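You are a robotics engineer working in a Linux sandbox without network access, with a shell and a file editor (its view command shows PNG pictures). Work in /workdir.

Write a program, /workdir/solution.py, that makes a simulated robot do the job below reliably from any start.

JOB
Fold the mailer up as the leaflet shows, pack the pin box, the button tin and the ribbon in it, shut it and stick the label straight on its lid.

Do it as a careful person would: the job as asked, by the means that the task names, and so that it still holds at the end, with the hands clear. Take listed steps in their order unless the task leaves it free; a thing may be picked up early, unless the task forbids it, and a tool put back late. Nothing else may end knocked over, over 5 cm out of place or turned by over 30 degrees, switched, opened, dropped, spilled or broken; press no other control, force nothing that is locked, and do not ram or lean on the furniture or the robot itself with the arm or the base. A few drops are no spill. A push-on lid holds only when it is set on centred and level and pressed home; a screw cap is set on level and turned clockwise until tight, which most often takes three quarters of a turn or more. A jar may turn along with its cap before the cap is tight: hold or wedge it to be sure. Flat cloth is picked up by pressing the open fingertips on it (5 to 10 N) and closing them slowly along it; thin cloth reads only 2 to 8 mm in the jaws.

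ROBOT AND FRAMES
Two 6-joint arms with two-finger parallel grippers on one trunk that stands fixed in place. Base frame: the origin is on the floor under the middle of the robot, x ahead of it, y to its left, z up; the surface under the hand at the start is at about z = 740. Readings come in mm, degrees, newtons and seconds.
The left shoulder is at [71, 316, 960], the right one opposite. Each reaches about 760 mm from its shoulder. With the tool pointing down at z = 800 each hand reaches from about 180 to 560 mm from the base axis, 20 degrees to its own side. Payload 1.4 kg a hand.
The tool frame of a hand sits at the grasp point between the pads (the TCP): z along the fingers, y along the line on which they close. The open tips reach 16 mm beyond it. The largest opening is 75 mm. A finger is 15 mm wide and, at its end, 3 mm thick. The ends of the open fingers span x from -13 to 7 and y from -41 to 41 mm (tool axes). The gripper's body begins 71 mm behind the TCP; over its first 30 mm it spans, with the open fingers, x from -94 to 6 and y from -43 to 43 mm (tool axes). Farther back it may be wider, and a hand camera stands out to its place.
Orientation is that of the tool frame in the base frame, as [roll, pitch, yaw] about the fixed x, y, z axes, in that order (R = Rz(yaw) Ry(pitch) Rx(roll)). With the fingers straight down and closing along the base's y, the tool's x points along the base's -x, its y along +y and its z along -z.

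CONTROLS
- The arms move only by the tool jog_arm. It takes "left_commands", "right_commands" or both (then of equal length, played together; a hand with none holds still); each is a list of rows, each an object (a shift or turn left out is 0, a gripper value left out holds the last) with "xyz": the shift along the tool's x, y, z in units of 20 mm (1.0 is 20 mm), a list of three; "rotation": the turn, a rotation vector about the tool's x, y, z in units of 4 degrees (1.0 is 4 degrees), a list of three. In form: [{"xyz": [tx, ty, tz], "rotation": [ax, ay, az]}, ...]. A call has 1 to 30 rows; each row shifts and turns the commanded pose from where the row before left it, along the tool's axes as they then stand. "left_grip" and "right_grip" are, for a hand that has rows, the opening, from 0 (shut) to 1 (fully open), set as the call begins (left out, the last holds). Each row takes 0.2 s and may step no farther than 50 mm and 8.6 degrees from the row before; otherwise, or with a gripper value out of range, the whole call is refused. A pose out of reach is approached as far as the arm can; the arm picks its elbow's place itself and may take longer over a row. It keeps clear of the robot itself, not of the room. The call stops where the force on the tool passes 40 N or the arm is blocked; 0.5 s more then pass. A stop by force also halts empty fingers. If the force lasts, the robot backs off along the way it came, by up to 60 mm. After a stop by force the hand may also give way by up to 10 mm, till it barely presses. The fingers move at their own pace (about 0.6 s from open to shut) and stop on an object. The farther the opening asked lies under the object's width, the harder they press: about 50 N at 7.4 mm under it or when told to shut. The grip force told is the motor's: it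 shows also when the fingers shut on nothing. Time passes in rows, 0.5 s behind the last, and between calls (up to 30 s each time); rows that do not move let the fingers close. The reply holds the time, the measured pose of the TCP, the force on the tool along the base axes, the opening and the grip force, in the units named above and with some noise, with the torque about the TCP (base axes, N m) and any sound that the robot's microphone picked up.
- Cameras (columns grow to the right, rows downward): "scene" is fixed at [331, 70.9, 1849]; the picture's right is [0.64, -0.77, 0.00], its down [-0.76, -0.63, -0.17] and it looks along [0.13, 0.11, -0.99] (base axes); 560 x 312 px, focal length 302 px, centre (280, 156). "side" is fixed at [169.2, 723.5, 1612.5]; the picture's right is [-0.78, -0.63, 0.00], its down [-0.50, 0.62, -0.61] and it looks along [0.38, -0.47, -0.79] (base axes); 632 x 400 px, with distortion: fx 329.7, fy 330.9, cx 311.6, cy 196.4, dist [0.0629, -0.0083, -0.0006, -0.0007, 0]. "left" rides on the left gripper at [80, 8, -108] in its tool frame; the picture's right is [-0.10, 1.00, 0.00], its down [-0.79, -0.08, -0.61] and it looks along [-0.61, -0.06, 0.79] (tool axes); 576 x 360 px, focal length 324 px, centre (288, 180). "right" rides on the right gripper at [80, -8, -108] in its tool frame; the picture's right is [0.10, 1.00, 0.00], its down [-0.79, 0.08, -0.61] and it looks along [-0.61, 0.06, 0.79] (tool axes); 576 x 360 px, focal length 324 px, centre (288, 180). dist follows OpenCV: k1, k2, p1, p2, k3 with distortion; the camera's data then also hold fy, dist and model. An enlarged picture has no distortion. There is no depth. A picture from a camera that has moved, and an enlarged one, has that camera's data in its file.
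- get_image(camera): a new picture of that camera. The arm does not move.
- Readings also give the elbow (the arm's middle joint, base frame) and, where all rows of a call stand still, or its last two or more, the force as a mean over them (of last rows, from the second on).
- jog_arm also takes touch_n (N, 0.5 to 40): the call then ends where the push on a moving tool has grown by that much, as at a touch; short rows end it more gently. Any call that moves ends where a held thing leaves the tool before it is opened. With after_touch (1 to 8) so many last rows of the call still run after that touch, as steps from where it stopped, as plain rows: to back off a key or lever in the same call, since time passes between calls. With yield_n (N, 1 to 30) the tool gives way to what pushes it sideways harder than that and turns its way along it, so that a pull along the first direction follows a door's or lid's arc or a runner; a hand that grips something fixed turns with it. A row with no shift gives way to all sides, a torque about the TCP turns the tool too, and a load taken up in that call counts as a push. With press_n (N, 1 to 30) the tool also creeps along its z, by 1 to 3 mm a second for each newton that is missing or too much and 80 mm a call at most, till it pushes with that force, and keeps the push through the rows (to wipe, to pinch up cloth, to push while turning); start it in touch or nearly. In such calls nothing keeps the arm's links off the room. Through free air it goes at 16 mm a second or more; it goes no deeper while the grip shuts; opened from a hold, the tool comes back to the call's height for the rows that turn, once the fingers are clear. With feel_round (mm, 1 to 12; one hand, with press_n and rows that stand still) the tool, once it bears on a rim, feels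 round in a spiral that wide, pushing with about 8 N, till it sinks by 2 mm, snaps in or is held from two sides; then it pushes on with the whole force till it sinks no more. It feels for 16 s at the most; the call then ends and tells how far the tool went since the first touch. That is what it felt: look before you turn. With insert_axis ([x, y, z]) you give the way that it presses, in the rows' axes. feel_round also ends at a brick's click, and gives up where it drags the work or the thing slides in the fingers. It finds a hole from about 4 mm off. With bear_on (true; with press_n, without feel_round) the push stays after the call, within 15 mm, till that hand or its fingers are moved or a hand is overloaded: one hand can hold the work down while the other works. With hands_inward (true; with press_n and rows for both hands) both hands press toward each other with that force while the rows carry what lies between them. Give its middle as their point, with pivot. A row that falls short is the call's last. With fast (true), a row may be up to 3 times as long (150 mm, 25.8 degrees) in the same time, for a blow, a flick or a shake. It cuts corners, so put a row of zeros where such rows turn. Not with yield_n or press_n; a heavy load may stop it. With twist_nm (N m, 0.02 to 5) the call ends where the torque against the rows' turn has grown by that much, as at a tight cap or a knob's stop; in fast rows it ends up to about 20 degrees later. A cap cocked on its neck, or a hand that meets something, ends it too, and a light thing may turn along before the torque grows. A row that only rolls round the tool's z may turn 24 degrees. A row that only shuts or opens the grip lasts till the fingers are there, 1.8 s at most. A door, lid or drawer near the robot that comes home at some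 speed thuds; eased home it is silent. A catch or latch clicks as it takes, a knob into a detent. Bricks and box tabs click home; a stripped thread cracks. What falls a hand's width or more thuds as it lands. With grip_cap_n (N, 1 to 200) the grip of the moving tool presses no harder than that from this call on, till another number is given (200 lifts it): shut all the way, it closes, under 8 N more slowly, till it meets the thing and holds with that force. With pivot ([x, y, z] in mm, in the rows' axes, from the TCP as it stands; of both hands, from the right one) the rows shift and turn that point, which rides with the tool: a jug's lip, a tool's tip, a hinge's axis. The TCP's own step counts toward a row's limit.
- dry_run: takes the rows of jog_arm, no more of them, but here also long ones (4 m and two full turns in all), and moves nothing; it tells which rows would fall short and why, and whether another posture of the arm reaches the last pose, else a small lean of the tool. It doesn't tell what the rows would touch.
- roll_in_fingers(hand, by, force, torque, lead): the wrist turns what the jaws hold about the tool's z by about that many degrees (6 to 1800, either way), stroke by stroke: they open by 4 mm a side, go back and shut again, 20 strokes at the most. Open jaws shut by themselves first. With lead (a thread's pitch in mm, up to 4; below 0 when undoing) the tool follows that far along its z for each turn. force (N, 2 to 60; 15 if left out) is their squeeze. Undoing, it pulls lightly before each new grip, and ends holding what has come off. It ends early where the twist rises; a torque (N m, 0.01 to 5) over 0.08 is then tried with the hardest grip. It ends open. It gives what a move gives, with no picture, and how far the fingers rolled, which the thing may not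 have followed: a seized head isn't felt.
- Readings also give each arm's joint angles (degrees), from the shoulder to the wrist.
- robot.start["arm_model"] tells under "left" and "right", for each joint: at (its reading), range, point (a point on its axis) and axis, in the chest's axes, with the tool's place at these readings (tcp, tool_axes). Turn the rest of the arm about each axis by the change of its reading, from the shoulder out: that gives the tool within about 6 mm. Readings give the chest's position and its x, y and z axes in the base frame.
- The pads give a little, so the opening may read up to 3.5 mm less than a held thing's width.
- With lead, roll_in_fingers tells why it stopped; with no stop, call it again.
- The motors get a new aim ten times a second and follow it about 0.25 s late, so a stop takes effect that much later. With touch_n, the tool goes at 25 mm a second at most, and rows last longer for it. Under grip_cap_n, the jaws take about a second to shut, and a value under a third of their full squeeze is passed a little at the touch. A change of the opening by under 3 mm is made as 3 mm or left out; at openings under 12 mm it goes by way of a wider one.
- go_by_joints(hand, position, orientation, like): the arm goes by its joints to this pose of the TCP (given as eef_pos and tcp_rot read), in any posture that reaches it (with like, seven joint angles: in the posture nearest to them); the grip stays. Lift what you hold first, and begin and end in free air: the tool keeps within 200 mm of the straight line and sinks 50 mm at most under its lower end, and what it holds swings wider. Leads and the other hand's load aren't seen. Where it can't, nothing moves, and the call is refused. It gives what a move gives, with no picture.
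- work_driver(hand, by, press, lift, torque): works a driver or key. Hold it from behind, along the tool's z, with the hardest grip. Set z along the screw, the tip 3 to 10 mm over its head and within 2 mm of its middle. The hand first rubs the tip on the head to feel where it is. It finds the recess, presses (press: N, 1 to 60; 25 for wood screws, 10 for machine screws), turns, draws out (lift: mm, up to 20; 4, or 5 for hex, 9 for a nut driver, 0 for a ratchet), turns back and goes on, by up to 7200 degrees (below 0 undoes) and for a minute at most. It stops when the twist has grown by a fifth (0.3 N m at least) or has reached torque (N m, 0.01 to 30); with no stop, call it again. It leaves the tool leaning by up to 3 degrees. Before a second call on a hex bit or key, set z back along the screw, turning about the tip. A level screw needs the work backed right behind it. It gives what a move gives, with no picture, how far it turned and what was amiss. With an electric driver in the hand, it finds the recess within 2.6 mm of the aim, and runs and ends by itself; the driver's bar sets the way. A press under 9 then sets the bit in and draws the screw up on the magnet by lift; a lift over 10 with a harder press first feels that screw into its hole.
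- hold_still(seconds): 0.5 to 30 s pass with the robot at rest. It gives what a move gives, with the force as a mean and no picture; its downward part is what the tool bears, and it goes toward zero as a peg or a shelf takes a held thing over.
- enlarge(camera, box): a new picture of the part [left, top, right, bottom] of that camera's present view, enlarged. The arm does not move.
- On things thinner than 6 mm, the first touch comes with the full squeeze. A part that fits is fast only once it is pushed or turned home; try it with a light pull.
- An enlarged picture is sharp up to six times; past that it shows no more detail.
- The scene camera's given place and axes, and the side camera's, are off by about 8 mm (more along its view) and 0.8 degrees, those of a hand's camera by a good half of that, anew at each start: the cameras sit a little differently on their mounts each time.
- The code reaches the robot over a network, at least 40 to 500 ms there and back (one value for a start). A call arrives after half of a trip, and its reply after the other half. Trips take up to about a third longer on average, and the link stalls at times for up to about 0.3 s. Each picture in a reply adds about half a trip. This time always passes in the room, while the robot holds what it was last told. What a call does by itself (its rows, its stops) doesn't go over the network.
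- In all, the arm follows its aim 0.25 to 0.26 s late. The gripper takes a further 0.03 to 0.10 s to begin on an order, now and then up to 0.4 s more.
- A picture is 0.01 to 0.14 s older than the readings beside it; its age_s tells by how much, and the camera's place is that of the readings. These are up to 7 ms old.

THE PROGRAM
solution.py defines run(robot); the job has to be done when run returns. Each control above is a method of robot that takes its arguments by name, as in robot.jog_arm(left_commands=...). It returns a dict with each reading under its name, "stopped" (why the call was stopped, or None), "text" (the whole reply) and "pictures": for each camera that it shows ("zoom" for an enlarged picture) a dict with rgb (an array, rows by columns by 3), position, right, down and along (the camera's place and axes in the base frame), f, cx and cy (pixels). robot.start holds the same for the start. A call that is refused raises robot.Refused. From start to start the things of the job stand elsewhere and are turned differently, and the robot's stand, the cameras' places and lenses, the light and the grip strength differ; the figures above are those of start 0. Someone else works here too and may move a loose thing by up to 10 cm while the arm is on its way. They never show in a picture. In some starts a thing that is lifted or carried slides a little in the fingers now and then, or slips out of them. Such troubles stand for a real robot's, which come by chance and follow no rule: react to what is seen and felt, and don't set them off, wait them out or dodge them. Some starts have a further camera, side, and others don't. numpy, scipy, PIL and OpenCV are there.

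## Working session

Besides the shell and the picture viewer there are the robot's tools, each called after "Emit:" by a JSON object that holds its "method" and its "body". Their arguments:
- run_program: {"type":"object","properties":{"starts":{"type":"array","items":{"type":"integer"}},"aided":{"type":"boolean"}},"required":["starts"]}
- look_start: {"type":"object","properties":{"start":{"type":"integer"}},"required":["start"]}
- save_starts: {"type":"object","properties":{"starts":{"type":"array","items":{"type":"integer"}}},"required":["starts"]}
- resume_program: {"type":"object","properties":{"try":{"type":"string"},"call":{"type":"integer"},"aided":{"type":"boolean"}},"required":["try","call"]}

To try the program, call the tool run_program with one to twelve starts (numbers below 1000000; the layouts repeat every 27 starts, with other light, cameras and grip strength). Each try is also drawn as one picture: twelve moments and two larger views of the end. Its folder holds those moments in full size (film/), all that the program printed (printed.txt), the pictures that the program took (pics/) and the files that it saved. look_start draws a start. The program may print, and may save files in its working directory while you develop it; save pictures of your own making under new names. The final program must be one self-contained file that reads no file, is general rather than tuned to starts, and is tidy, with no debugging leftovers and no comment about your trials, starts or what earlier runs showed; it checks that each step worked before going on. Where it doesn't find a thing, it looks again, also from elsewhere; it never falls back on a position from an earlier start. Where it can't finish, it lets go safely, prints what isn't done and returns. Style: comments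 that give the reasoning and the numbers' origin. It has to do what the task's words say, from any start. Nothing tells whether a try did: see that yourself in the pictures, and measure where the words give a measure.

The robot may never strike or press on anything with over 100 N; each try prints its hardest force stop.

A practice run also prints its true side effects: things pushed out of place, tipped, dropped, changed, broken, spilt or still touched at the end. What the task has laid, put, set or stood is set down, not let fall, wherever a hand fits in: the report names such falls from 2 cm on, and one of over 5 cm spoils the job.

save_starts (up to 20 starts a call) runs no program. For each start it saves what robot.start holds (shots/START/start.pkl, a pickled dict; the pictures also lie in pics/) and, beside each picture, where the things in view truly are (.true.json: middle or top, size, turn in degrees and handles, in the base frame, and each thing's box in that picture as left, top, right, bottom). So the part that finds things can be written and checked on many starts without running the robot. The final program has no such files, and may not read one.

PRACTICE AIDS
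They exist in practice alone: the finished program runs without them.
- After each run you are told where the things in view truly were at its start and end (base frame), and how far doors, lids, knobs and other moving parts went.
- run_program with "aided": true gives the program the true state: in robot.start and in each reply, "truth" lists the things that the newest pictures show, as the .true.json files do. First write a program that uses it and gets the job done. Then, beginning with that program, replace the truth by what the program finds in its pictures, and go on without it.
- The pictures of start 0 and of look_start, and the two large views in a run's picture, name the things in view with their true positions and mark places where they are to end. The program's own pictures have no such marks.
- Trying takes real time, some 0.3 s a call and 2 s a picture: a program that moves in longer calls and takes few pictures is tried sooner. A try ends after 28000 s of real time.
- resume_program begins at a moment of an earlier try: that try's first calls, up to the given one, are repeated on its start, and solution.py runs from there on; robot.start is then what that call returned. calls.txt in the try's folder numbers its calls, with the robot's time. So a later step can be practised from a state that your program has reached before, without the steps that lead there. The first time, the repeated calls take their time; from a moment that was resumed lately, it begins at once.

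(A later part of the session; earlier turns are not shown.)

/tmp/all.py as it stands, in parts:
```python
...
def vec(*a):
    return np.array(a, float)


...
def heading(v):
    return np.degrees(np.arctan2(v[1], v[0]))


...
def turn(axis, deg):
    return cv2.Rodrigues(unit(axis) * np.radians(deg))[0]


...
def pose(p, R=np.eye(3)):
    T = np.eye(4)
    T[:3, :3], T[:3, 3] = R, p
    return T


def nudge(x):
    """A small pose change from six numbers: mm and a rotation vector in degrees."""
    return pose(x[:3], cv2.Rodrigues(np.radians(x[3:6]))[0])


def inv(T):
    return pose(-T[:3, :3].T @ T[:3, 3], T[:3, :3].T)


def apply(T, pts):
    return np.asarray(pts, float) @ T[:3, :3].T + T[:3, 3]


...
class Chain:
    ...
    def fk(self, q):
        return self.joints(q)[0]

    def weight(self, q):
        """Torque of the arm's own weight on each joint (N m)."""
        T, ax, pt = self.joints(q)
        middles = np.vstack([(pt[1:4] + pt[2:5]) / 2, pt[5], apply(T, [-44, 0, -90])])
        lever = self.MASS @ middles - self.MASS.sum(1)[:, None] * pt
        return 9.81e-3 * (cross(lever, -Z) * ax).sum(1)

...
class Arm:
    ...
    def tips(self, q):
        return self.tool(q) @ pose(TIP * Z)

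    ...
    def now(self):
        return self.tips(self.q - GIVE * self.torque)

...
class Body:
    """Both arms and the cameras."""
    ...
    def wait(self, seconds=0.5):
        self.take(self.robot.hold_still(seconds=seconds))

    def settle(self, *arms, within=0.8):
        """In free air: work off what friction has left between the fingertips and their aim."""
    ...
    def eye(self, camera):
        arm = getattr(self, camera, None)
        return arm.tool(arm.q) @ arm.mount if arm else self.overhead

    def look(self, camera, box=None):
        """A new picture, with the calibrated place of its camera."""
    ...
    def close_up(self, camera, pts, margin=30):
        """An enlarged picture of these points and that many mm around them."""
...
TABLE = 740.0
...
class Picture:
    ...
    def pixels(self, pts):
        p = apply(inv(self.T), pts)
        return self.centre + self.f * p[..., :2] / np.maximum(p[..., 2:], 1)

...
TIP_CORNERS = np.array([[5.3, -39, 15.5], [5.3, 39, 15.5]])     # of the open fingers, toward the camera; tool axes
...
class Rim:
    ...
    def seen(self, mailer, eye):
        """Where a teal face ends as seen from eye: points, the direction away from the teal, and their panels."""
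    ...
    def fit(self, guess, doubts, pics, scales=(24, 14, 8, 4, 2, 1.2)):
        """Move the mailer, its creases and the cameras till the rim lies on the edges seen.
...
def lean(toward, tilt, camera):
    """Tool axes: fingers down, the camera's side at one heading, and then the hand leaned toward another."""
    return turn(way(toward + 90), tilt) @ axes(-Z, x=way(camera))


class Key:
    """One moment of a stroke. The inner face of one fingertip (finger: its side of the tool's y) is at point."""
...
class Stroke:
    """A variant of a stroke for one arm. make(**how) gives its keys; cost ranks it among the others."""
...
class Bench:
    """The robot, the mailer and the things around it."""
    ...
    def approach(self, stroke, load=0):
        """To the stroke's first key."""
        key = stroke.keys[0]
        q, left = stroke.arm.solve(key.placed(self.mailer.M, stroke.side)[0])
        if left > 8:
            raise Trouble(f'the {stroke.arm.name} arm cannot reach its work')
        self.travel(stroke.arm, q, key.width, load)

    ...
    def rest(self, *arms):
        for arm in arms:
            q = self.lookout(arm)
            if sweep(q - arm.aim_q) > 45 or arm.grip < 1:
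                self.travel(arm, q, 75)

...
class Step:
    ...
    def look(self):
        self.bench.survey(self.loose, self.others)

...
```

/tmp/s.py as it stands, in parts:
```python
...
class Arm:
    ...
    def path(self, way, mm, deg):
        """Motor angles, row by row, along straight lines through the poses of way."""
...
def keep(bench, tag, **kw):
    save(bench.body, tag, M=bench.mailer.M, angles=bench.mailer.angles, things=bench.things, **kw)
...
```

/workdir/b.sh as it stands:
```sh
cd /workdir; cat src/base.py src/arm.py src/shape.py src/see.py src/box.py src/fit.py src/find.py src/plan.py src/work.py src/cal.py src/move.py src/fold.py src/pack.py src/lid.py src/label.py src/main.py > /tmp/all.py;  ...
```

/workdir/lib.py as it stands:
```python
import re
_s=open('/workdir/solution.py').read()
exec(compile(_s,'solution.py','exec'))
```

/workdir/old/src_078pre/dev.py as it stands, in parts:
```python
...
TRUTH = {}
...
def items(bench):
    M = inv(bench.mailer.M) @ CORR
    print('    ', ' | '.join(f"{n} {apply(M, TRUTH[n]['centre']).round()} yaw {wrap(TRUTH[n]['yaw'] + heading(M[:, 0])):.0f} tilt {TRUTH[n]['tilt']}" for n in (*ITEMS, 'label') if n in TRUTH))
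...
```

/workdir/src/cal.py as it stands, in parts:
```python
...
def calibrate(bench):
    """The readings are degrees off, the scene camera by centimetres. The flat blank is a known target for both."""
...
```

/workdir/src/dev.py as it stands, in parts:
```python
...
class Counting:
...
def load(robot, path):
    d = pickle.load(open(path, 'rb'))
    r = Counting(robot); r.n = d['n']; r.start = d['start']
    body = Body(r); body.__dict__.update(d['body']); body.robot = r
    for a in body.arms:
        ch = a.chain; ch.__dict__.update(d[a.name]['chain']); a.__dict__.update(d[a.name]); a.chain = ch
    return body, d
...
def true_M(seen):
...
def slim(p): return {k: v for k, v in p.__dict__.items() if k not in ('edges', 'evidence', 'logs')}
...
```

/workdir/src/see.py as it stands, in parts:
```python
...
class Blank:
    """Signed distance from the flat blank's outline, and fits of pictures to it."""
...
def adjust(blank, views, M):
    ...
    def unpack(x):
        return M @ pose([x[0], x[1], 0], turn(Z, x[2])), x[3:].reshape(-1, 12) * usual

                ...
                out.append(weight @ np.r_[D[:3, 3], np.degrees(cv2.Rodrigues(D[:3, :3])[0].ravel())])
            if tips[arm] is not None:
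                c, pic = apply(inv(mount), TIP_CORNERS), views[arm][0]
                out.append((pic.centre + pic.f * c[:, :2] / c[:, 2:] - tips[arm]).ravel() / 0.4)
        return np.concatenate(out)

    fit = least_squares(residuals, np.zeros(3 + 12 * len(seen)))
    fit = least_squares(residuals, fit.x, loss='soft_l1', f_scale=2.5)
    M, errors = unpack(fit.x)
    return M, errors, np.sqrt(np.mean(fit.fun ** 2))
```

View /workdir/runs/079_start8/film.png

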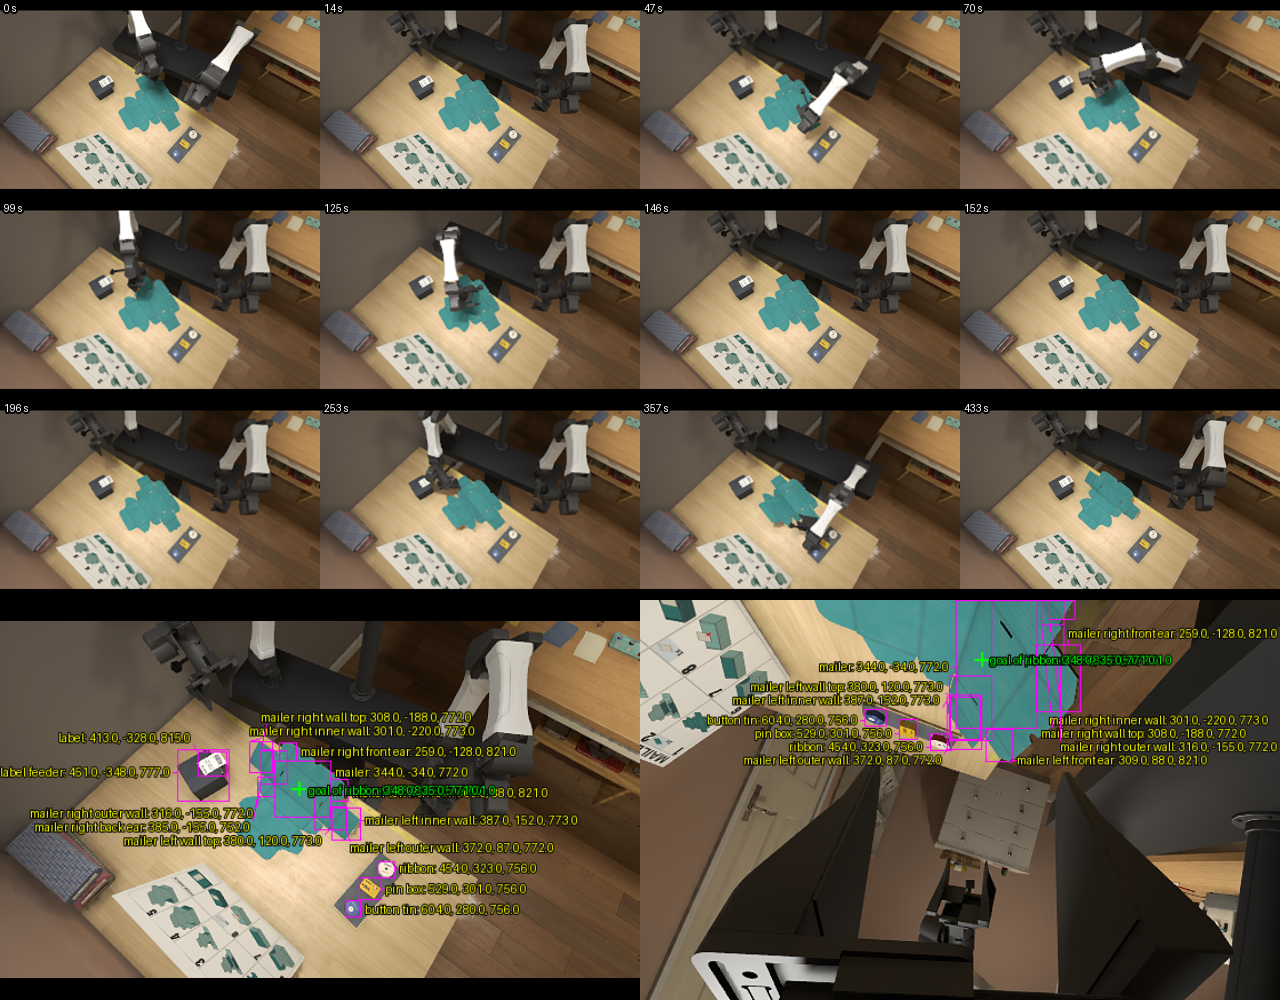

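```bash
cd /workdir && grep -h -A1 "^calibrated" runs/078_start8/printed.txt; cat > exp.py <<'E'
def run(robot):
    robot = Counting(robot); bench = Bench(Body(robot)); body = bench.body
    global adjust
    _adj = adjust; keep = {}
    def adjust(blank, views, M):
        keep.update(views={a.name: [slim(p) for p in ps] for a, ps in views.items()}, M=M, start=robot.start)
        return _adj(blank, views, M)
    calibrate(bench); bench.ground = TABLE; out = []
    for arm in body.arms:
        for toward, tilt, cam in ((0, 0, -90), (0, 50, -90), (0, 40, 0)):
            s = Stroke(arm, arm.side, lambda: [Key((30, 60, 25), lean(toward, tilt, cam), 30)], {}, 0, [])
            try: bench.approach(s)
            except Trouble: continue
            body.wait(); body.settle(arm)
            p = body.close_up('scene', arm.now[None, :3, 3], 30)
            out.append(dict(arm=arm.name, q=arm.q, T=arm.now, w=arm.width, pic=slim(p), hand=slim(body.look(arm.name))))
        bench.rest(arm)
    pickle.dump(dict(keep, checks=out, true=true_M(TRUTH), found=bench.mailer.M), open('calcheck.pkl', 'wb'))
E
sh b.sh; cp exp.py old/exp_calcheck.py
```

```text
calibrated True [351.  30.] -118.3 1.56 [[-1.6, -0.5, 0.4, 2.8, 1.8, 1.7, 4.2, -1.1, 8.8, -0.5, -0.2, -0.2], [2.2, -0.7, -0.2, -1.6, 1.0, -1.0, -5.4, -3.5, -1.4, -0.0, 0.3, -0.1]]
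scene 0.72 [8.8 1.3 8.5] corr [-5.3 10.4  0. ] 1.94
```

Emit:
{"method": "run_program", "body": {"starts": [8,7,20], "aided": true}}

```text
start 8: the program ran to its end; ended at 235 s after 120 calls; force stops 0; side effects: none; picture: runs/080_start8/film.png
truly, at the start (base frame, mm): mailer middle [356.0, 19.0, 741.0], turned -120.0 degrees; pin box middle [529.0, 301.0, 756.0], turned 80.0 degrees; mailer inside top [359.0, 17.0, 743.0], turned -120.0 degrees; button tin middle [604.0, 280.0, 756.0], turned 62.0 degrees; ribbon middle [454.0, 323.0, 756.0], turned 94.0 degrees; label middle [413.0, -328.0, 815.0], turned -117.0 degrees; mailer right front ear middle [232.0, -37.0, 741.0], turned to -0.0 degrees (shut 90.0, open 0.0); mailer right outer wall middle [293.0, -88.0, 741.0], turned to -0.0 degrees (shut 90.0, open 0.0); mailer right wall top middle [276.0, -117.0, 741.0], turned to 0.0 degrees (shut 90.0, open 0.0); mailer right inner wall middle [260.0, -145.0, 741.0], turned to 0.0 degrees (shut 90.0, open 0.0); mailer front wall middle [287.0, 59.0, 741.0], turned to -0.0 degrees (shut 90.0, open 0.0); mailer right back ear middle [367.0, -116.0, 741.0], turned to 0.0 degrees (shut 90.0, open 0.0); mailer back wall middle [425.0, -21.0, 741.0], turned to 0.0 degrees (shut 90.0, open 0.0); mailer left front ear middle [345.0, 155.0, 741.0], turned to -0.0 degrees (shut 90.0, open 0.0); mailer right lid wing middle [439.0, -150.0, 741.0], turned to 0.0 degrees (shut 90.0, open 0.0); mailer lid middle [492.0, -60.0, 741.0], turned to -0.0 degrees (shut 90.0, open 0.0)
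truly, at the end (base frame, mm): mailer middle [356.0, 19.0, 741.0], turned -120.0 degrees; pin box middle [529.0, 301.0, 756.0], turned 80.0 degrees; mailer inside top [359.0, 17.0, 743.0], turned -120.0 degrees; button tin middle [604.0, 280.0, 756.0], turned 62.0 degrees; ribbon middle [454.0, 323.0, 756.0], turned 94.0 degrees; label middle [413.0, -328.0, 815.0], turned -117.0 degrees; label feeder middle [451.0, -348.0, 777.0], turned -117.0 degrees; mailer left front ear middle [345.0, 155.0, 741.0], turned to -0.0 degrees (shut 90.0, open 0.0); mailer right inner wall middle [260.0, -145.0, 741.0], turned to 0.0 degrees (shut 90.0, open 0.0); mailer left inner wall middle [452.0, 184.0, 741.0], turned to -0.0 degrees (shut 90.0, open 0.0); parts board middle [529.0, 301.0, 744.0], turned 74.0 degrees; mailer left wall top middle [435.0, 156.0, 741.0], turned to -0.0 degrees (shut 90.0, open 0.0); mailer right wall top middle [276.0, -117.0, 741.0], turned to 0.0 degrees (shut 90.0, open 0.0); mailer right back ear middle [367.0, -116.0, 741.0], turned to 0.0 degrees (shut 90.0, open 0.0); mailer left outer wall middle [418.0, 127.0, 741.0], turned to -0.0 degrees (shut 90.0, open 0.0); mailer right lid wing middle [439.0, -150.0, 741.0], turned to 0.0 degrees (shut 90.0, open 0.0)
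truly, parts that move: mailer right front ear turns from 90 (shut) to 0 (open) degrees: -0 at the start, -0 to -0 on the way, -0 at the end; mailer right outer wall turns from 90 (shut) to 0 (open) degrees: -0 at the start, -0 to -0 on the way, -0 at the end; mailer right wall top turns from 90 (shut) to 0 (open) degrees: 0 at the start, 0 to 0 on the way, 0 at the end; mailer right inner wall turns from 90 (shut) to 0 (open) degrees: 0 at the start, 0 to 0 on the way, 0 at the end; mailer front wall turns from 90 (shut) to 0 (open) degrees: -0 at the start, -0 to -0 on the way, -0 at the end; mailer right back ear turns from 90 (shut) to 0 (open) degrees: 0 at the start, 0 to 0 on the way, 0 at the end; mailer back wall turns from 90 (shut) to 0 (open) degrees: 0 at the start, 0 to 0 on the way, 0 at the end; mailer left front ear turns from 90 (shut) to 0 (open) degrees: -0 at the start, -0 to -0 on the way, -0 at the end
blank 0.9695652173913043
blank 0.9762931034482759
blank 0.9824175824175824
calibrated True [350.7  30.1] -118.3 1.56 [[-1.6, -0.5, 0.4, 2.7, 1.8, 1.7, 4.3, -1.1, 8.8, -0.5, -0.2, -0.2], [2.3, -0.7, -0.2, -1.6, 1.0, -0.9, -5.5, -3.5, -1.3, -0.0, 0.3, -0.1]]
scene 0.71 [8.9 1.6 8.6] corr [-5.6 10.5  0. ] 1.91
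blank 0.9824175824175824

start 7: the program ran to its end; ended at 174 s after 93 calls; force stops 0; side effects: none; picture: runs/080_start7/film.png
truly, at the start (base frame, mm): mailer middle [436.0, 233.0, 741.0], turned -160.0 degrees; pin box middle [369.0, 557.0, 756.0], turned 24.0 degrees; mailer inside top [437.0, 230.0, 743.0], turned -160.0 degrees; button tin middle [392.0, 482.0, 756.0], turned 6.0 degrees; ribbon middle [345.0, 631.0, 756.0], turned 38.0 degrees; label middle [568.0, -115.0, 815.0], turned -82.0 degrees; mailer right front ear middle [305.0, 269.0, 741.0], turned to -0.0 degrees (shut 90.0, open 0.0); mailer right outer wall middle [319.0, 191.0, 741.0], turned to -0.0 degrees (shut 90.0, open 0.0); mailer front wall middle [409.0, 308.0, 741.0], turned to 0.0 degrees (shut 90.0, open 0.0); mailer right lid wing middle [391.0, 50.0, 741.0], turned to 0.0 degrees (shut 90.0, open 0.0); mailer right wall top middle [287.0, 180.0, 741.0], turned to -0.0 degrees (shut 90.0, open 0.0); mailer right inner wall middle [256.0, 169.0, 741.0], turned to -0.0 degrees (shut 90.0, open 0.0); mailer right back ear middle [358.0, 122.0, 741.0], turned to 0.0 degrees (shut 90.0, open 0.0); mailer lid middle [489.0, 85.0, 741.0], turned to -0.0 degrees (shut 90.0, open 0.0); mailer back wall middle [463.0, 158.0, 741.0], turned to -0.0 degrees (shut 90.0, open 0.0); mailer left front ear middle [514.0, 344.0, 741.0], turned to -0.0 degrees (shut 90.0, open 0.0)
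truly, at the end (base frame, mm): mailer middle [436.0, 233.0, 741.0], turned -160.0 degrees; pin box middle [369.0, 557.0, 756.0], turned 24.0 degrees; mailer inside top [437.0, 230.0, 743.0], turned -160.0 degrees; button tin middle [392.0, 482.0, 756.0], turned 6.0 degrees; ribbon middle [345.0, 631.0, 756.0], turned 38.0 degrees; label middle [568.0, -115.0, 815.0], turned -82.0 degrees; parts board middle [369.0, 557.0, 744.0], turned 18.0 degrees; mailer front wall middle [409.0, 308.0, 741.0], turned to 0.0 degrees (shut 90.0, open 0.0); mailer right front ear middle [305.0, 269.0, 741.0], turned to -0.0 degrees (shut 90.0, open 0.0); mailer left front ear middle [514.0, 344.0, 741.0], turned to -0.0 degrees (shut 90.0, open 0.0); mailer right outer wall middle [319.0, 191.0, 741.0], turned to -0.0 degrees (shut 90.0, open 0.0); mailer right wall top middle [287.0, 180.0, 741.0], turned to -0.0 degrees (shut 90.0, open 0.0); mailer left outer wall middle [553.0, 275.0, 741.0], turned to -0.0 degrees (shut 90.0, open 0.0); mailer right inner wall middle [256.0, 169.0, 741.0], turned to -0.0 degrees (shut 90.0, open 0.0); label feeder middle [610.0, -109.0, 777.0], turned -82.0 degrees; mailer left wall top middle [585.0, 287.0, 741.0], turned to -0.0 degrees (shut 90.0, open 0.0)
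truly, parts that move: mailer right front ear turns from 90 (shut) to 0 (open) degrees: -0 at the start, -0 to -0 on the way, -0 at the end; mailer right outer wall turns from 90 (shut) to 0 (open) degrees: -0 at the start, -0 to -0 on the way, -0 at the end; mailer front wall turns from 90 (shut) to 0 (open) degrees: 0 at the start, 0 to 0 on the way, 0 at the end; mailer right lid wing turns from 90 (shut) to 0 (open) degrees: 0 at the start, 0 to 0 on the way, 0 at the end; mailer right wall top turns from 90 (shut) to 0 (open) degrees: -0 at the start, -0 to -0 on the way, -0 at the end; mailer right inner wall turns from 90 (shut) to 0 (open) degrees: -0 at the start, -0 to -0 on the way, -0 at the end; mailer right back ear turns from 90 (shut) to 0 (open) degrees: 0 at the start, 0 to 0 on the way, 0 at the end; mailer lid turns from 90 (shut) to 0 (open) degrees: -0 at the start, -0 to -0 on the way, -0 at the end
blank 0.7039877300613497
blank 0.9456342668863262
blank 0.9434571890145396
calibrated True [439.1 233.1] -160.6 1.61 [[0.2, -1.2, 0.5, -1.5, 0.0, -1.0, -0.9, -6.6, 5.3, -0.0, -0.1, 0.5], [-1.5, -0.4, 0.7, -0.1, -2.0, 1.5, 0.1, -0.8, 3.5, -0.1, -0.1, -0.5]]
scene 0.6 [  2.7   0.8 -10.3] corr [ 3.1 -0.2  0. ] -0.35
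blank 0.9485049833887044

start 20: the program ran to its end; ended at 183 s after 112 calls; force stops 0; side effects: none; picture: runs/080_start20/film.png
truly, at the start (base frame, mm): mailer middle [258.0, 156.0, 741.0], turned -104.0 degrees; pin box middle [458.0, 446.0, 756.0], turned 62.0 degrees; mailer inside top [262.0, 155.0, 743.0], turned -104.0 degrees; button tin middle [523.0, 403.0, 756.0], turned 44.0 degrees; ribbon middle [394.0, 489.0, 756.0], turned 76.0 degrees; label middle [415.0, -150.0, 815.0], turned -85.0 degrees; mailer right back ear middle [307.0, 29.0, 741.0], turned to 0.0 degrees (shut 90.0, open 0.0); mailer right outer wall middle [228.0, 36.0, 741.0], turned to -0.0 degrees (shut 90.0, open 0.0); mailer right wall top middle [220.0, 3.0, 741.0], turned to -0.0 degrees (shut 90.0, open 0.0); mailer right inner wall middle [212.0, -29.0, 741.0], turned to -0.0 degrees (shut 90.0, open 0.0); mailer right lid wing middle [385.0, 17.0, 741.0], turned to 0.0 degrees (shut 90.0, open 0.0); mailer back wall middle [335.0, 137.0, 741.0], turned to -0.0 degrees (shut 90.0, open 0.0); mailer lid middle [411.0, 118.0, 741.0], turned to -0.0 degrees (shut 90.0, open 0.0); mailer front wall middle [181.0, 175.0, 741.0], turned to 0.0 degrees (shut 90.0, open 0.0); label feeder middle [458.0, -147.0, 777.0], turned -85.0 degrees; mailer tuck flap middle [483.0, 100.0, 741.0], turned to -0.0 degrees (shut 90.0, open 0.0)
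truly, at the end (base frame, mm): mailer middle [258.0, 156.0, 741.0], turned -104.0 degrees; pin box middle [458.0, 446.0, 756.0], turned 62.0 degrees; mailer inside top [262.0, 155.0, 743.0], turned -104.0 degrees; button tin middle [523.0, 403.0, 756.0], turned 44.0 degrees; ribbon middle [394.0, 489.0, 756.0], turned 76.0 degrees; label middle [415.0, -150.0, 815.0], turned -85.0 degrees; mailer left inner wall middle [305.0, 341.0, 741.0], turned to -0.0 degrees (shut 90.0, open 0.0); mailer left wall top middle [297.0, 309.0, 741.0], turned to -0.0 degrees (shut 90.0, open 0.0); mailer left outer wall middle [288.0, 277.0, 741.0], turned to -0.0 degrees (shut 90.0, open 0.0); mailer left front ear middle [210.0, 283.0, 741.0], turned to -0.0 degrees (shut 90.0, open 0.0); mailer left back ear middle [361.0, 245.0, 741.0], turned to 0.0 degrees (shut 90.0, open 0.0); mailer front wall middle [181.0, 175.0, 741.0], turned to 0.0 degrees (shut 90.0, open 0.0); parts board middle [458.0, 446.0, 744.0], turned 56.0 degrees; mailer left lid wing middle [436.0, 219.0, 741.0], turned to 0.0 degrees (shut 90.0, open 0.0); label feeder middle [458.0, -147.0, 777.0], turned -85.0 degrees; mailer back wall middle [335.0, 137.0, 741.0], turned to -0.0 degrees (shut 90.0, open 0.0)
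truly, parts that move: mailer right back ear turns from 90 (shut) to 0 (open) degrees: 0 at the start, 0 to 0 on the way, 0 at the end; mailer right outer wall turns from 90 (shut) to 0 (open) degrees: -0 at the start, -0 to -0 on the way, -0 at the end; mailer right wall top turns from 90 (shut) to 0 (open) degrees: -0 at the start, -0 to -0 on the way, -0 at the end; mailer right inner wall turns from 90 (shut) to 0 (open) degrees: -0 at the start, -0 to -0 on the way, -0 at the end; mailer right lid wing turns from 90 (shut) to 0 (open) degrees: 0 at the start, 0 to 0 on the way, 0 at the end; mailer back wall turns from 90 (shut) to 0 (open) degrees: -0 at the start, -0 to -0 on the way, -0 at the end; mailer lid turns from 90 (shut) to 0 (open) degrees: -0 at the start, -0 to -0 on the way, -0 at the end; mailer front wall turns from 90 (shut) to 0 (open) degrees: 0 at the start, 0 to 0 on the way, 0 at the end
blank 0.7982142857142858
blank 0.8073701842546064
blank 0.7925445705024311
calibrated True [253.7 158.2] -104.0 1.21 [[-0.5, -0.7, 0.1, 0.9, -0.5, -0.4, 5.6, -1.5, 17.1, -0.2, 0.1, 0.2], [-0.5, -0.7, 0.7, 0.8, -0.7, 4.1, -1.5, 0.7, 2.7, -0.3, 0.0, 0.0]]
scene 0.51 [ 1.8 -1.4 -3.6] corr [-4.6  2.   0. ] 0.13
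blank 0.8003300330033003
```

```bash
cd /workdir && cat > t7.py <<'E'
from lib import *
import glob,sys
def P(d): q=Picture.__new__(Picture); q.__dict__.update(d); return q
rows=[]
for f in sorted(glob.glob(f'runs/{sys.argv[1]}_*/calcheck.pkl')):
    d=pickle.load(open(f,'rb')); ims=[]
    for c in d['checks']:
        p=P(c['pic']); im=cv2.resize(p.rgb[...,::-1],None,fx=2,fy=2); im=np.uint8(255*(im/255)**0.6)
        for s in (1,-1):
            pts=[(6,s*c['w']/2,-20),(6,s*c['w']/2,0),(-6,s*c['w']/2,0),(-22.7,s*c['w']/2,-20)]
            cv2.polylines(im,[np.int32(2*p.pixels(apply(c['T'],pts)))],False,(0,0,255),1)
        x,y=np.int32(2*p.pixels(c['T'][:3,3])); im=im[y-125:y+125,x-125:x+125].copy()
        cv2.putText(im,f[9:16]+c['arm']+' %.1f px/mm'%(2*p.f/np.linalg.norm(p.T[:3,3]-c['T'][:3,3])),(2,12),0,.45,(0,255,255)); ims.append(im)
    rows.append(np.hstack(ims+[0*ims[0]]*(6-len(ims))))
cv2.imwrite('m1.png',np.vstack(rows))
E
python3 t7.py 080
```

```text
(no output)
```

View /workdir/m1.png

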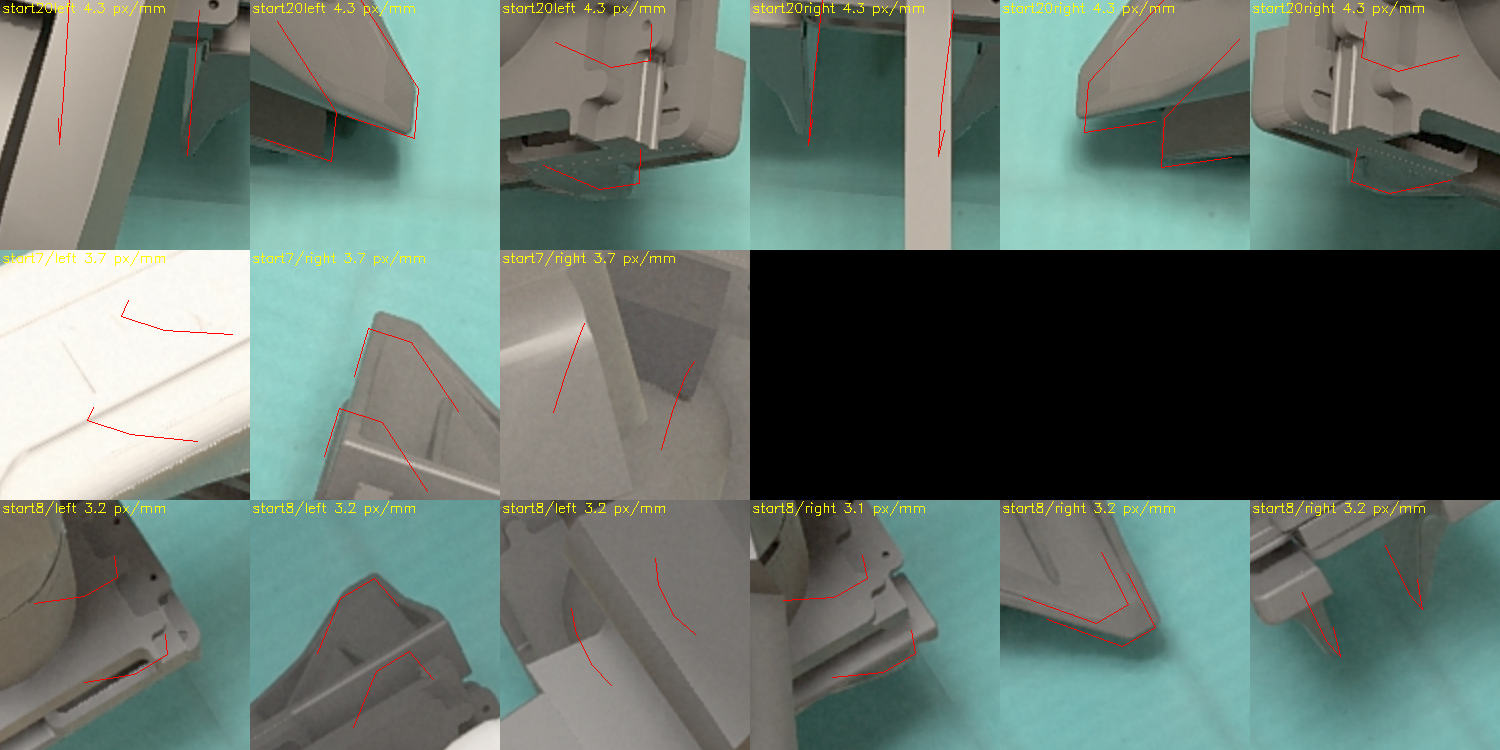

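```bash
cd /workdir && sed -i 's/^    M, errors = unpack(fit.x)$/    M, errors = unpack(fit.x)\n    adjust.fit, adjust.seen, adjust.tips, adjust.unpack = fit, seen, tips, unpack #dev/' src/see.py && echo > exp.py && sh b.sh && cat > t8.py <<'E'
from lib import *
import glob,sys
def P(d): q=Picture.__new__(Picture); q.__dict__.update(d); return q
class R: pass
ims=[]
for f in sorted(glob.glob(f'runs/080_*/calcheck.pkl')):
    d=pickle.load(open(f,'rb')); r=R(); r.start=d['start']; b=Body(r)
    views={a:[P(p) for p in d['views'][a.name]] for a in b.arms}
    M,e,mis=adjust(Blank(),views,d['M']); fun=adjust.fit.fun[24:]; print(f,round(mis,2))
    C=np.linalg.inv(adjust.fit.jac.T@adjust.fit.jac)
    for k,a in enumerate(b.arms):
        n=len(adjust.seen[a]); print(a.name,n,np.linalg.norm(fun[:6*n].reshape(-1,6),axis=1),'tips',fun[6*n:6*n+4],adjust.tips[a].ravel(),'ptp',np.ptp([s[0] for s in adjust.seen[a]],axis=0)); fun=fun[6*n+4:]
        q=[c['q'] for c in d['checks'] if c['arm']==a.name][0]
        def tip(x): M,e=adjust.unpack(x); return (inv(M)@a.chain.fk(q+e[k][:6]))[:3,3]
        J=np.array([tip(adjust.fit.x+.01*u)-tip(adjust.fit.x) for u in np.eye(27)]).T*100; print('   sd',np.sqrt(np.diag(J@C@J.T)))
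        c=[c for c in d['checks'] if c['arm']==a.name][0]; p=P(c['hand']); im=np.uint8(255*(cv2.resize(p.rgb[...,::-1],None,fx=2,fy=2)/255)**.6)
        for s in (1,-1):
            pts=[(6,s*c['w']/2,-30),(6,s*c['w']/2,0),(-6,s*c['w']/2,0),(-22.7,s*c['w']/2,-20)]
            cv2.polylines(im,[np.int32(2*p.pixels(apply(c['T'],pts)))],False,(0,0,255),1)
        x,y=np.int32(2*p.pixels(c['T'][:3,3])); ims.append(im[y-75:y+125,x-125:x+125])
cv2.imwrite('m1.png',np.hstack(ims))
E
python3 t8.py
```

```text
runs/080_start20/calcheck.pkl 1.21
left 8 [2.3 3.8 3.4 3.  2.5 3.5 2.3 3. ] tips [ 1.   0.3 -0.6  0.3] [174.7 148.4 374.5 131. ] ptp [ 80.8  65.5  73.7  45.1  57.1 210.9]
   sd [0.3 0.3 0.3]
right 8 [2.  2.  3.2 4.6 2.7 1.7 3.3 5.4] tips [ 0.3  0.8 -1.   0.8] [201.3 128.  380.7 143.2] ptp [ 27.2  52.9  97.4  84.8  56.8 199.3]
   sd [0.3 0.2 0.5]
runs/080_start7/calcheck.pkl 1.61
left 9 [3.3 6.4 3.4 2.3 3.3 6.6 3.8 4.6 3.5] tips [ 2.3  0.2 -1.1  0.2] [199.4 163.5 383.3 147.3] ptp [ 80.3  65.1  96.5  76.9  80.7 175.7]
   sd [0.3 0.3 0.5]
right 9 [4.8 2.4 5.1 4.3 4.5 2.5 3.4 6.8 2.9] tips [-0.5  1.1  0.   1.1] [198.5 132.5 378.1 149.8] ptp [ 30.5  45.   78.6  66.6  71.8 206.9]
   sd [0.3 0.3 0.4]
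runs/080_start8/calcheck.pkl 1.56
left 8 [3.3 4.1 1.8 7.2 7.7 3.5 4.  4.6] tips [ 0.9  1.1 -0.3  1. ] [185.6 147.3 373.2 132. ] ptp [ 53.   49.3  97.3  81.   74.2 202.5]
   sd [0.4 0.3 0.5]
right 9 [2.6 3.5 2.1 4.8 3.1 3.7 4.3 3.2 2.1] tips [-0.3  0.7 -0.1  0.7] [211.1 141.  384.4 156. ] ptp [ 60.9  49.2  87.5  56.3  71.3 193.9]
   sd [0.3 0.2 0.4]
```

View /workdir/m1.png

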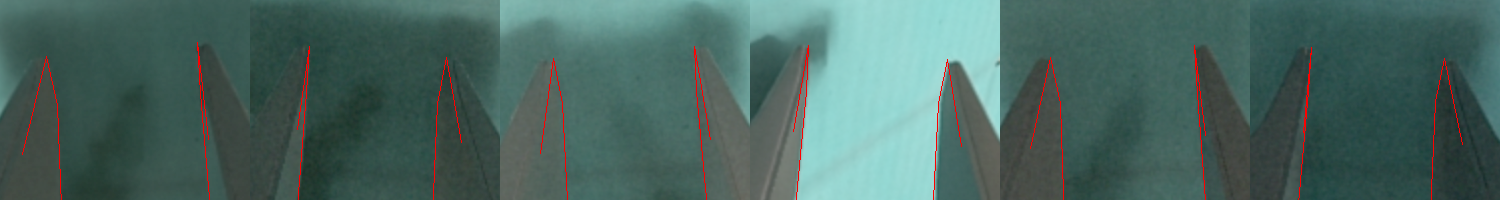

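```bash
cd /workdir && cat > t9.py <<'E'
from lib import *
import glob,sys,os
def P(d): q=Picture.__new__(Picture); q.__dict__.update(d); return q
class R: pass
np.set_printoptions(precision=2)
D=[]
for f in sorted(glob.glob(f'runs/08*/calcheck.pkl')):
    d=pickle.load(open(f,'rb')); r=R(); r.start=d['start']; b=Body(r)
    c=f+'.cache'
    if not os.path.exists(c):
        views={a:[P(p) for p in d['views'][a.name]] for a in b.arms}
        M,e,mis=adjust(Blank(),views,d['M']); pickle.dump((M,[adjust.seen[a] for a in b.arms],[adjust.tips[a] for a in b.arms],[(views[a][0].f,views[a][0].centre) for a in b.arms]),open(c,'wb'))
    D.append((f,b,d,*pickle.load(open(c,'rb'))))
usual=vec(1,.7,.7,1,2.5,1.5,5,5,8,.5,.5,.5)
def model(extra):
    tot=[]
    for f,b,d,M,seen,tips,K in D:
        sd=np.r_[usual,np.concatenate([extra.get(k,np.full(n,1e-6)) for k,n in (('flex',6),('play',6),('base',6),('gain',6),('f',1))])]
        act=np.flatnonzero(sd>1e-5); W=[[a.chain.weight(s[0]) for s in seen[k]] for k,a in enumerate(b.arms)]
        def res(x,raw=False):
            Mx=M@pose([x[0],x[1],0],turn(Z,x[2])); out=[x[3:]]; tp=[]; E=[]
            for k,a in enumerate(b.arms):
                e=np.zeros(len(sd)); e[act]=x[3:].reshape(2,-1)[k]*sd[act]; mount=a.mount@nudge(e[6:12]); E.append(e[act])
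                B=pose(a.chain.point[0])@nudge(e[24:30])@pose(-a.chain.point[0])
                for (q,cam,w),g in zip(seen[k],W[k]):
                    T=inv(Mx)@B@a.chain.fk(q+e[:6]+e[12:18]*g+e[18:24]*np.tanh(g/.05)+e[30:36]*(q-a.chain.q0)/57)
                    Dd=cam@T@mount; out.append(w@np.r_[Dd[:3,3],np.degrees(cv2.Rodrigues(Dd[:3,:3])[0].ravel())])
                    tp.append(T[:3,3]-(inv(cam)@inv(mount))[:3,3])
                c=apply(inv(mount),TIP_CORNERS); out.append((K[k][1]+K[k][0]*c[:,:2]/c[:,2:]-tips[k]).ravel()/.4)
            return (np.array(tp),E,Mx) if raw else np.concatenate(out)
        fit=least_squares(res,np.zeros(3+2*len(act))); tp,E,Mx=res(fit.x,True); e=inv(d['true'])@Mx
        print('  ',f[9:16],'chi2',round(2*fit.cost),'tip rms',np.sqrt((tp**2).mean(0)),'M',e[:2,3],round(heading(e[:,0]),1),*[x[12:] for x in E])
for name,ex in dict(plain={},flex=dict(flex=vec(0,.05,.05,.3,.3,.3)),play=dict(play=vec(0,0,0,.4,.4,.4)),base=dict(base=vec(4,4,4,.5,.5,0)),gain=dict(gain=np.full(6,.7))).items():
    print(name); model(ex)
E
python3 t9.py
```

```text
plain
   start20 chi2 185 tip rms [0.72 0.84 0.53] M [-0.95 -4.94] 0.1 [] []
   start7/ chi2 354 tip rms [0.78 0.87 1.11] M [-2.79  1.52] -0.4 [] []
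   start8/ chi2 321 tip rms [0.79 0.94 0.95] M [ -6.73 -10.23] 1.9 [] []
flex
   start20 chi2 176 tip rms [0.69 0.8  0.5 ] M [-0.72 -4.87] 0.1 [-0.01 -0.03  0.03 -0.13  0.  ] [ 0.01  0.02 -0.37 -0.08 -0.  ]
   start7/ chi2 289 tip rms [0.73 0.74 0.94] M [-2.81  1.54] -0.4 [ 0.02 -0.04  0.08 -1.09  0.  ] [-0.05  0.02 -0.37 -0.32 -0.  ]
   start8/ chi2 289 tip rms [0.7  0.9  0.94] M [-6.96 -9.89] 1.9 [-0.02  0.04 -0.26 -0.69 -0.  ] [-0.02 -0.02 -0.08 -0.49 -0.  ]
play
   start20 chi2 182 tip rms [0.7  0.85 0.51] M [-0.97 -4.86] 0.1 [ 0.05 -0.07 -0.  ] [ 0.1  -0.03  0.02]
   start7/ chi2 298 tip rms [0.82 0.67 1.03] M [-2.99  1.86] -0.4 [ 0.14 -0.28 -0.01] [-0.01 -0.1  -0.  ]
   start8/ chi2 284 tip rms [0.64 0.92 0.95] M [-6.84 -9.84] 1.9 [-0.07 -0.22 -0.  ] [-0.01 -0.15 -0.  ]
base
   start20 chi2 119 tip rms [0.4  0.72 0.27] M [-0.56 -6.48] -0.0 [-0.18  2.3   0.87  0.1  -0.31] [ 0.18 -2.3  -0.56 -0.25 -0.41]
   start7/ chi2 156 tip rms [0.57 0.62 0.42] M [-0.43 -0.16] -0.3 [-2.17  1.92  1.33  0.08 -1.06] [ 2.18 -1.93 -4.38 -0.39 -0.88]
   start8/ chi2 151 tip rms [0.64 0.59 0.41] M [-3.18 -9.07] 1.3 [ 3.89 -0.94 -2.26  0.11 -1.06] [-3.89  0.94 -0.51  0.19 -0.67]
gain
   start20 chi2 157 tip rms [0.66 0.79 0.45] M [-0.23 -4.61] 0.0 [-0.17 -0.16 -0.1  -0.1   0.1   0.01] [-0.11 -0.14 -0.26  0.07  0.06 -0.09]
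   start7/ chi2 232 tip rms [0.63 0.58 0.92] M [-3.68  1.94] -0.4 [-0.13  0.42  0.41  0.26  0.84 -0.03] [-0.61 -0.1   0.29  0.51  0.11 -0.02]
   start8/ chi2 235 tip rms [0.69 0.73 0.92] M [-7.69 -8.6 ] 1.9 [-0.37 -0.27  0.15  0.45  0.51  0.03] [-0.5  -0.2   0.01  0.03  0.25  0.07]
```

```bash
cd /workdir && python3 -c "
import pickle
for i in (7,8,20): s=pickle.load(open(f'shots/{i}/start.pkl','rb')); print(s['chest axes'],s['chest position'])
"; sed -i 's/^for name,ex in .*/B=vec(4,4,4,1,1,0)\nfor name,ex in dict(base=dict(base=B),flex=dict(base=B,flex=vec(0,.05,.05,.3,.3,0)),play=dict(base=B,play=vec(0,0,0,.4,.4,0)),gain=dict(base=B,gain=np.full(6,.7))).items():/' t9.py; python3 t9.py
```

```text
[[1.0, -0.0004, 0.0], [0.0004, 1.0, 0.0], [0.0, 0.0, 1.0]] [0.0, 0.0, 960.2]
[[1.0, 0.0, 0.0], [0.0, 1.0, 0.0], [0.0, 0.0, 1.0]] [-0.0, 0.1, 960.0]
[[1.0, 0.0, 0.0], [0.0, 1.0, 0.0], [0.0, 0.0, 1.0]] [-0.1, 0.1, 959.8]
base
   start20 chi2 118 tip rms [0.4  0.72 0.27] M [-0.57 -6.51] -0.0 [-0.2   2.32  0.86  0.1  -0.32] [ 0.2  -2.32 -0.57 -0.27 -0.42]
   start7/ chi2 150 tip rms [0.57 0.62 0.42] M [-0.38 -0.2 ] -0.3 [-2.2   1.97  1.3   0.07 -1.1 ] [ 2.2  -1.97 -4.33 -0.39 -0.94]
   start8/ chi2 145 tip rms [0.63 0.58 0.41] M [-3.17 -9.11] 1.3 [ 3.89 -0.94 -2.31  0.09 -1.11] [-3.89  0.94 -0.53  0.21 -0.71]
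flex
   start20 chi2 109 tip rms [0.41 0.69 0.28] M [-0.32 -6.42] -0.0 [-0.02  0.01  0.06  0.07 -0.25  2.25  1.72  0.1  -0.34] [ 0.01  0.01 -0.29  0.04  0.25 -2.26 -0.8  -0.24 -0.44]
   start7/ chi2 140 tip rms [0.54 0.6  0.35] M [-0.45 -0.69] -0.3 [ 0.02  0.   -0.05 -0.05 -2.06  2.13  0.67  0.09 -1.11] [-0.02  0.02 -0.3  -0.44  2.06 -2.13 -3.26 -0.8  -0.66]
   start8/ chi2 142 tip rms [0.63 0.6  0.4 ] M [-3.38 -9.15] 1.3 [-0.    0.03 -0.18 -0.04  3.93 -0.84 -2.2   0.12 -1.08] [-0.02 -0.   -0.11 -0.1  -3.93  0.85  0.21  0.15 -0.66]
play
   start20 chi2 114 tip rms [0.39 0.73 0.29] M [-0.49 -6.66] -0.0 [ 0.07  0.05 -0.2   2.26  1.09  0.06 -0.39] [ 0.13  0.05  0.2  -2.26 -0.65 -0.14 -0.51]
   start7/ chi2 145 tip rms [0.58 0.55 0.42] M [-0.64 -0.34] -0.3 [ 0.07 -0.05 -2.16  2.18  1.27  0.1  -0.98] [ 0.09 -0.12  2.16 -2.18 -3.99 -0.79 -0.63]
   start8/ chi2 144 tip rms [0.65 0.61 0.41] M [-3.29 -9.13] 1.3 [-0.04  0.02  3.91 -0.87 -2.39  0.07 -1.14] [-0.03 -0.05 -3.91  0.87 -0.55  0.11 -0.61]
gain
   start20 chi2 88 tip rms [0.4  0.66 0.28] M [-0.38 -6.23] -0.0 [-0.64  2.56  0.75  0.05 -0.36 -0.23 -0.17  0.03 -0.01 -0.11  0.01] [ 0.64 -2.56 -0.23  0.07 -0.62 -0.4   0.1   0.18  0.38 -0.27 -0.04]
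   start7/ chi2 106 tip rms [0.44 0.52 0.32] M [-1.43 -0.7 ] -0.3 [-2.13  2.57  0.29  0.03 -1.24 -0.33  0.29  0.27  0.29 -0.06 -0.01] [ 2.13 -2.57 -0.4  -0.8  -0.69 -0.58 -0.29  0.    0.3   0.2   0.01]
   start8/ chi2 111 tip rms [0.6  0.43 0.34] M [-3.92 -8.25] 1.3 [ 3.7  -0.15 -2.12  0.17 -1.02 -0.33 -0.06  0.15  0.3   0.12 -0.01] [-3.7   0.15  0.95  0.32 -0.79 -0.46 -0.39 -0.17 -0.05 -0.14  0.05]
```

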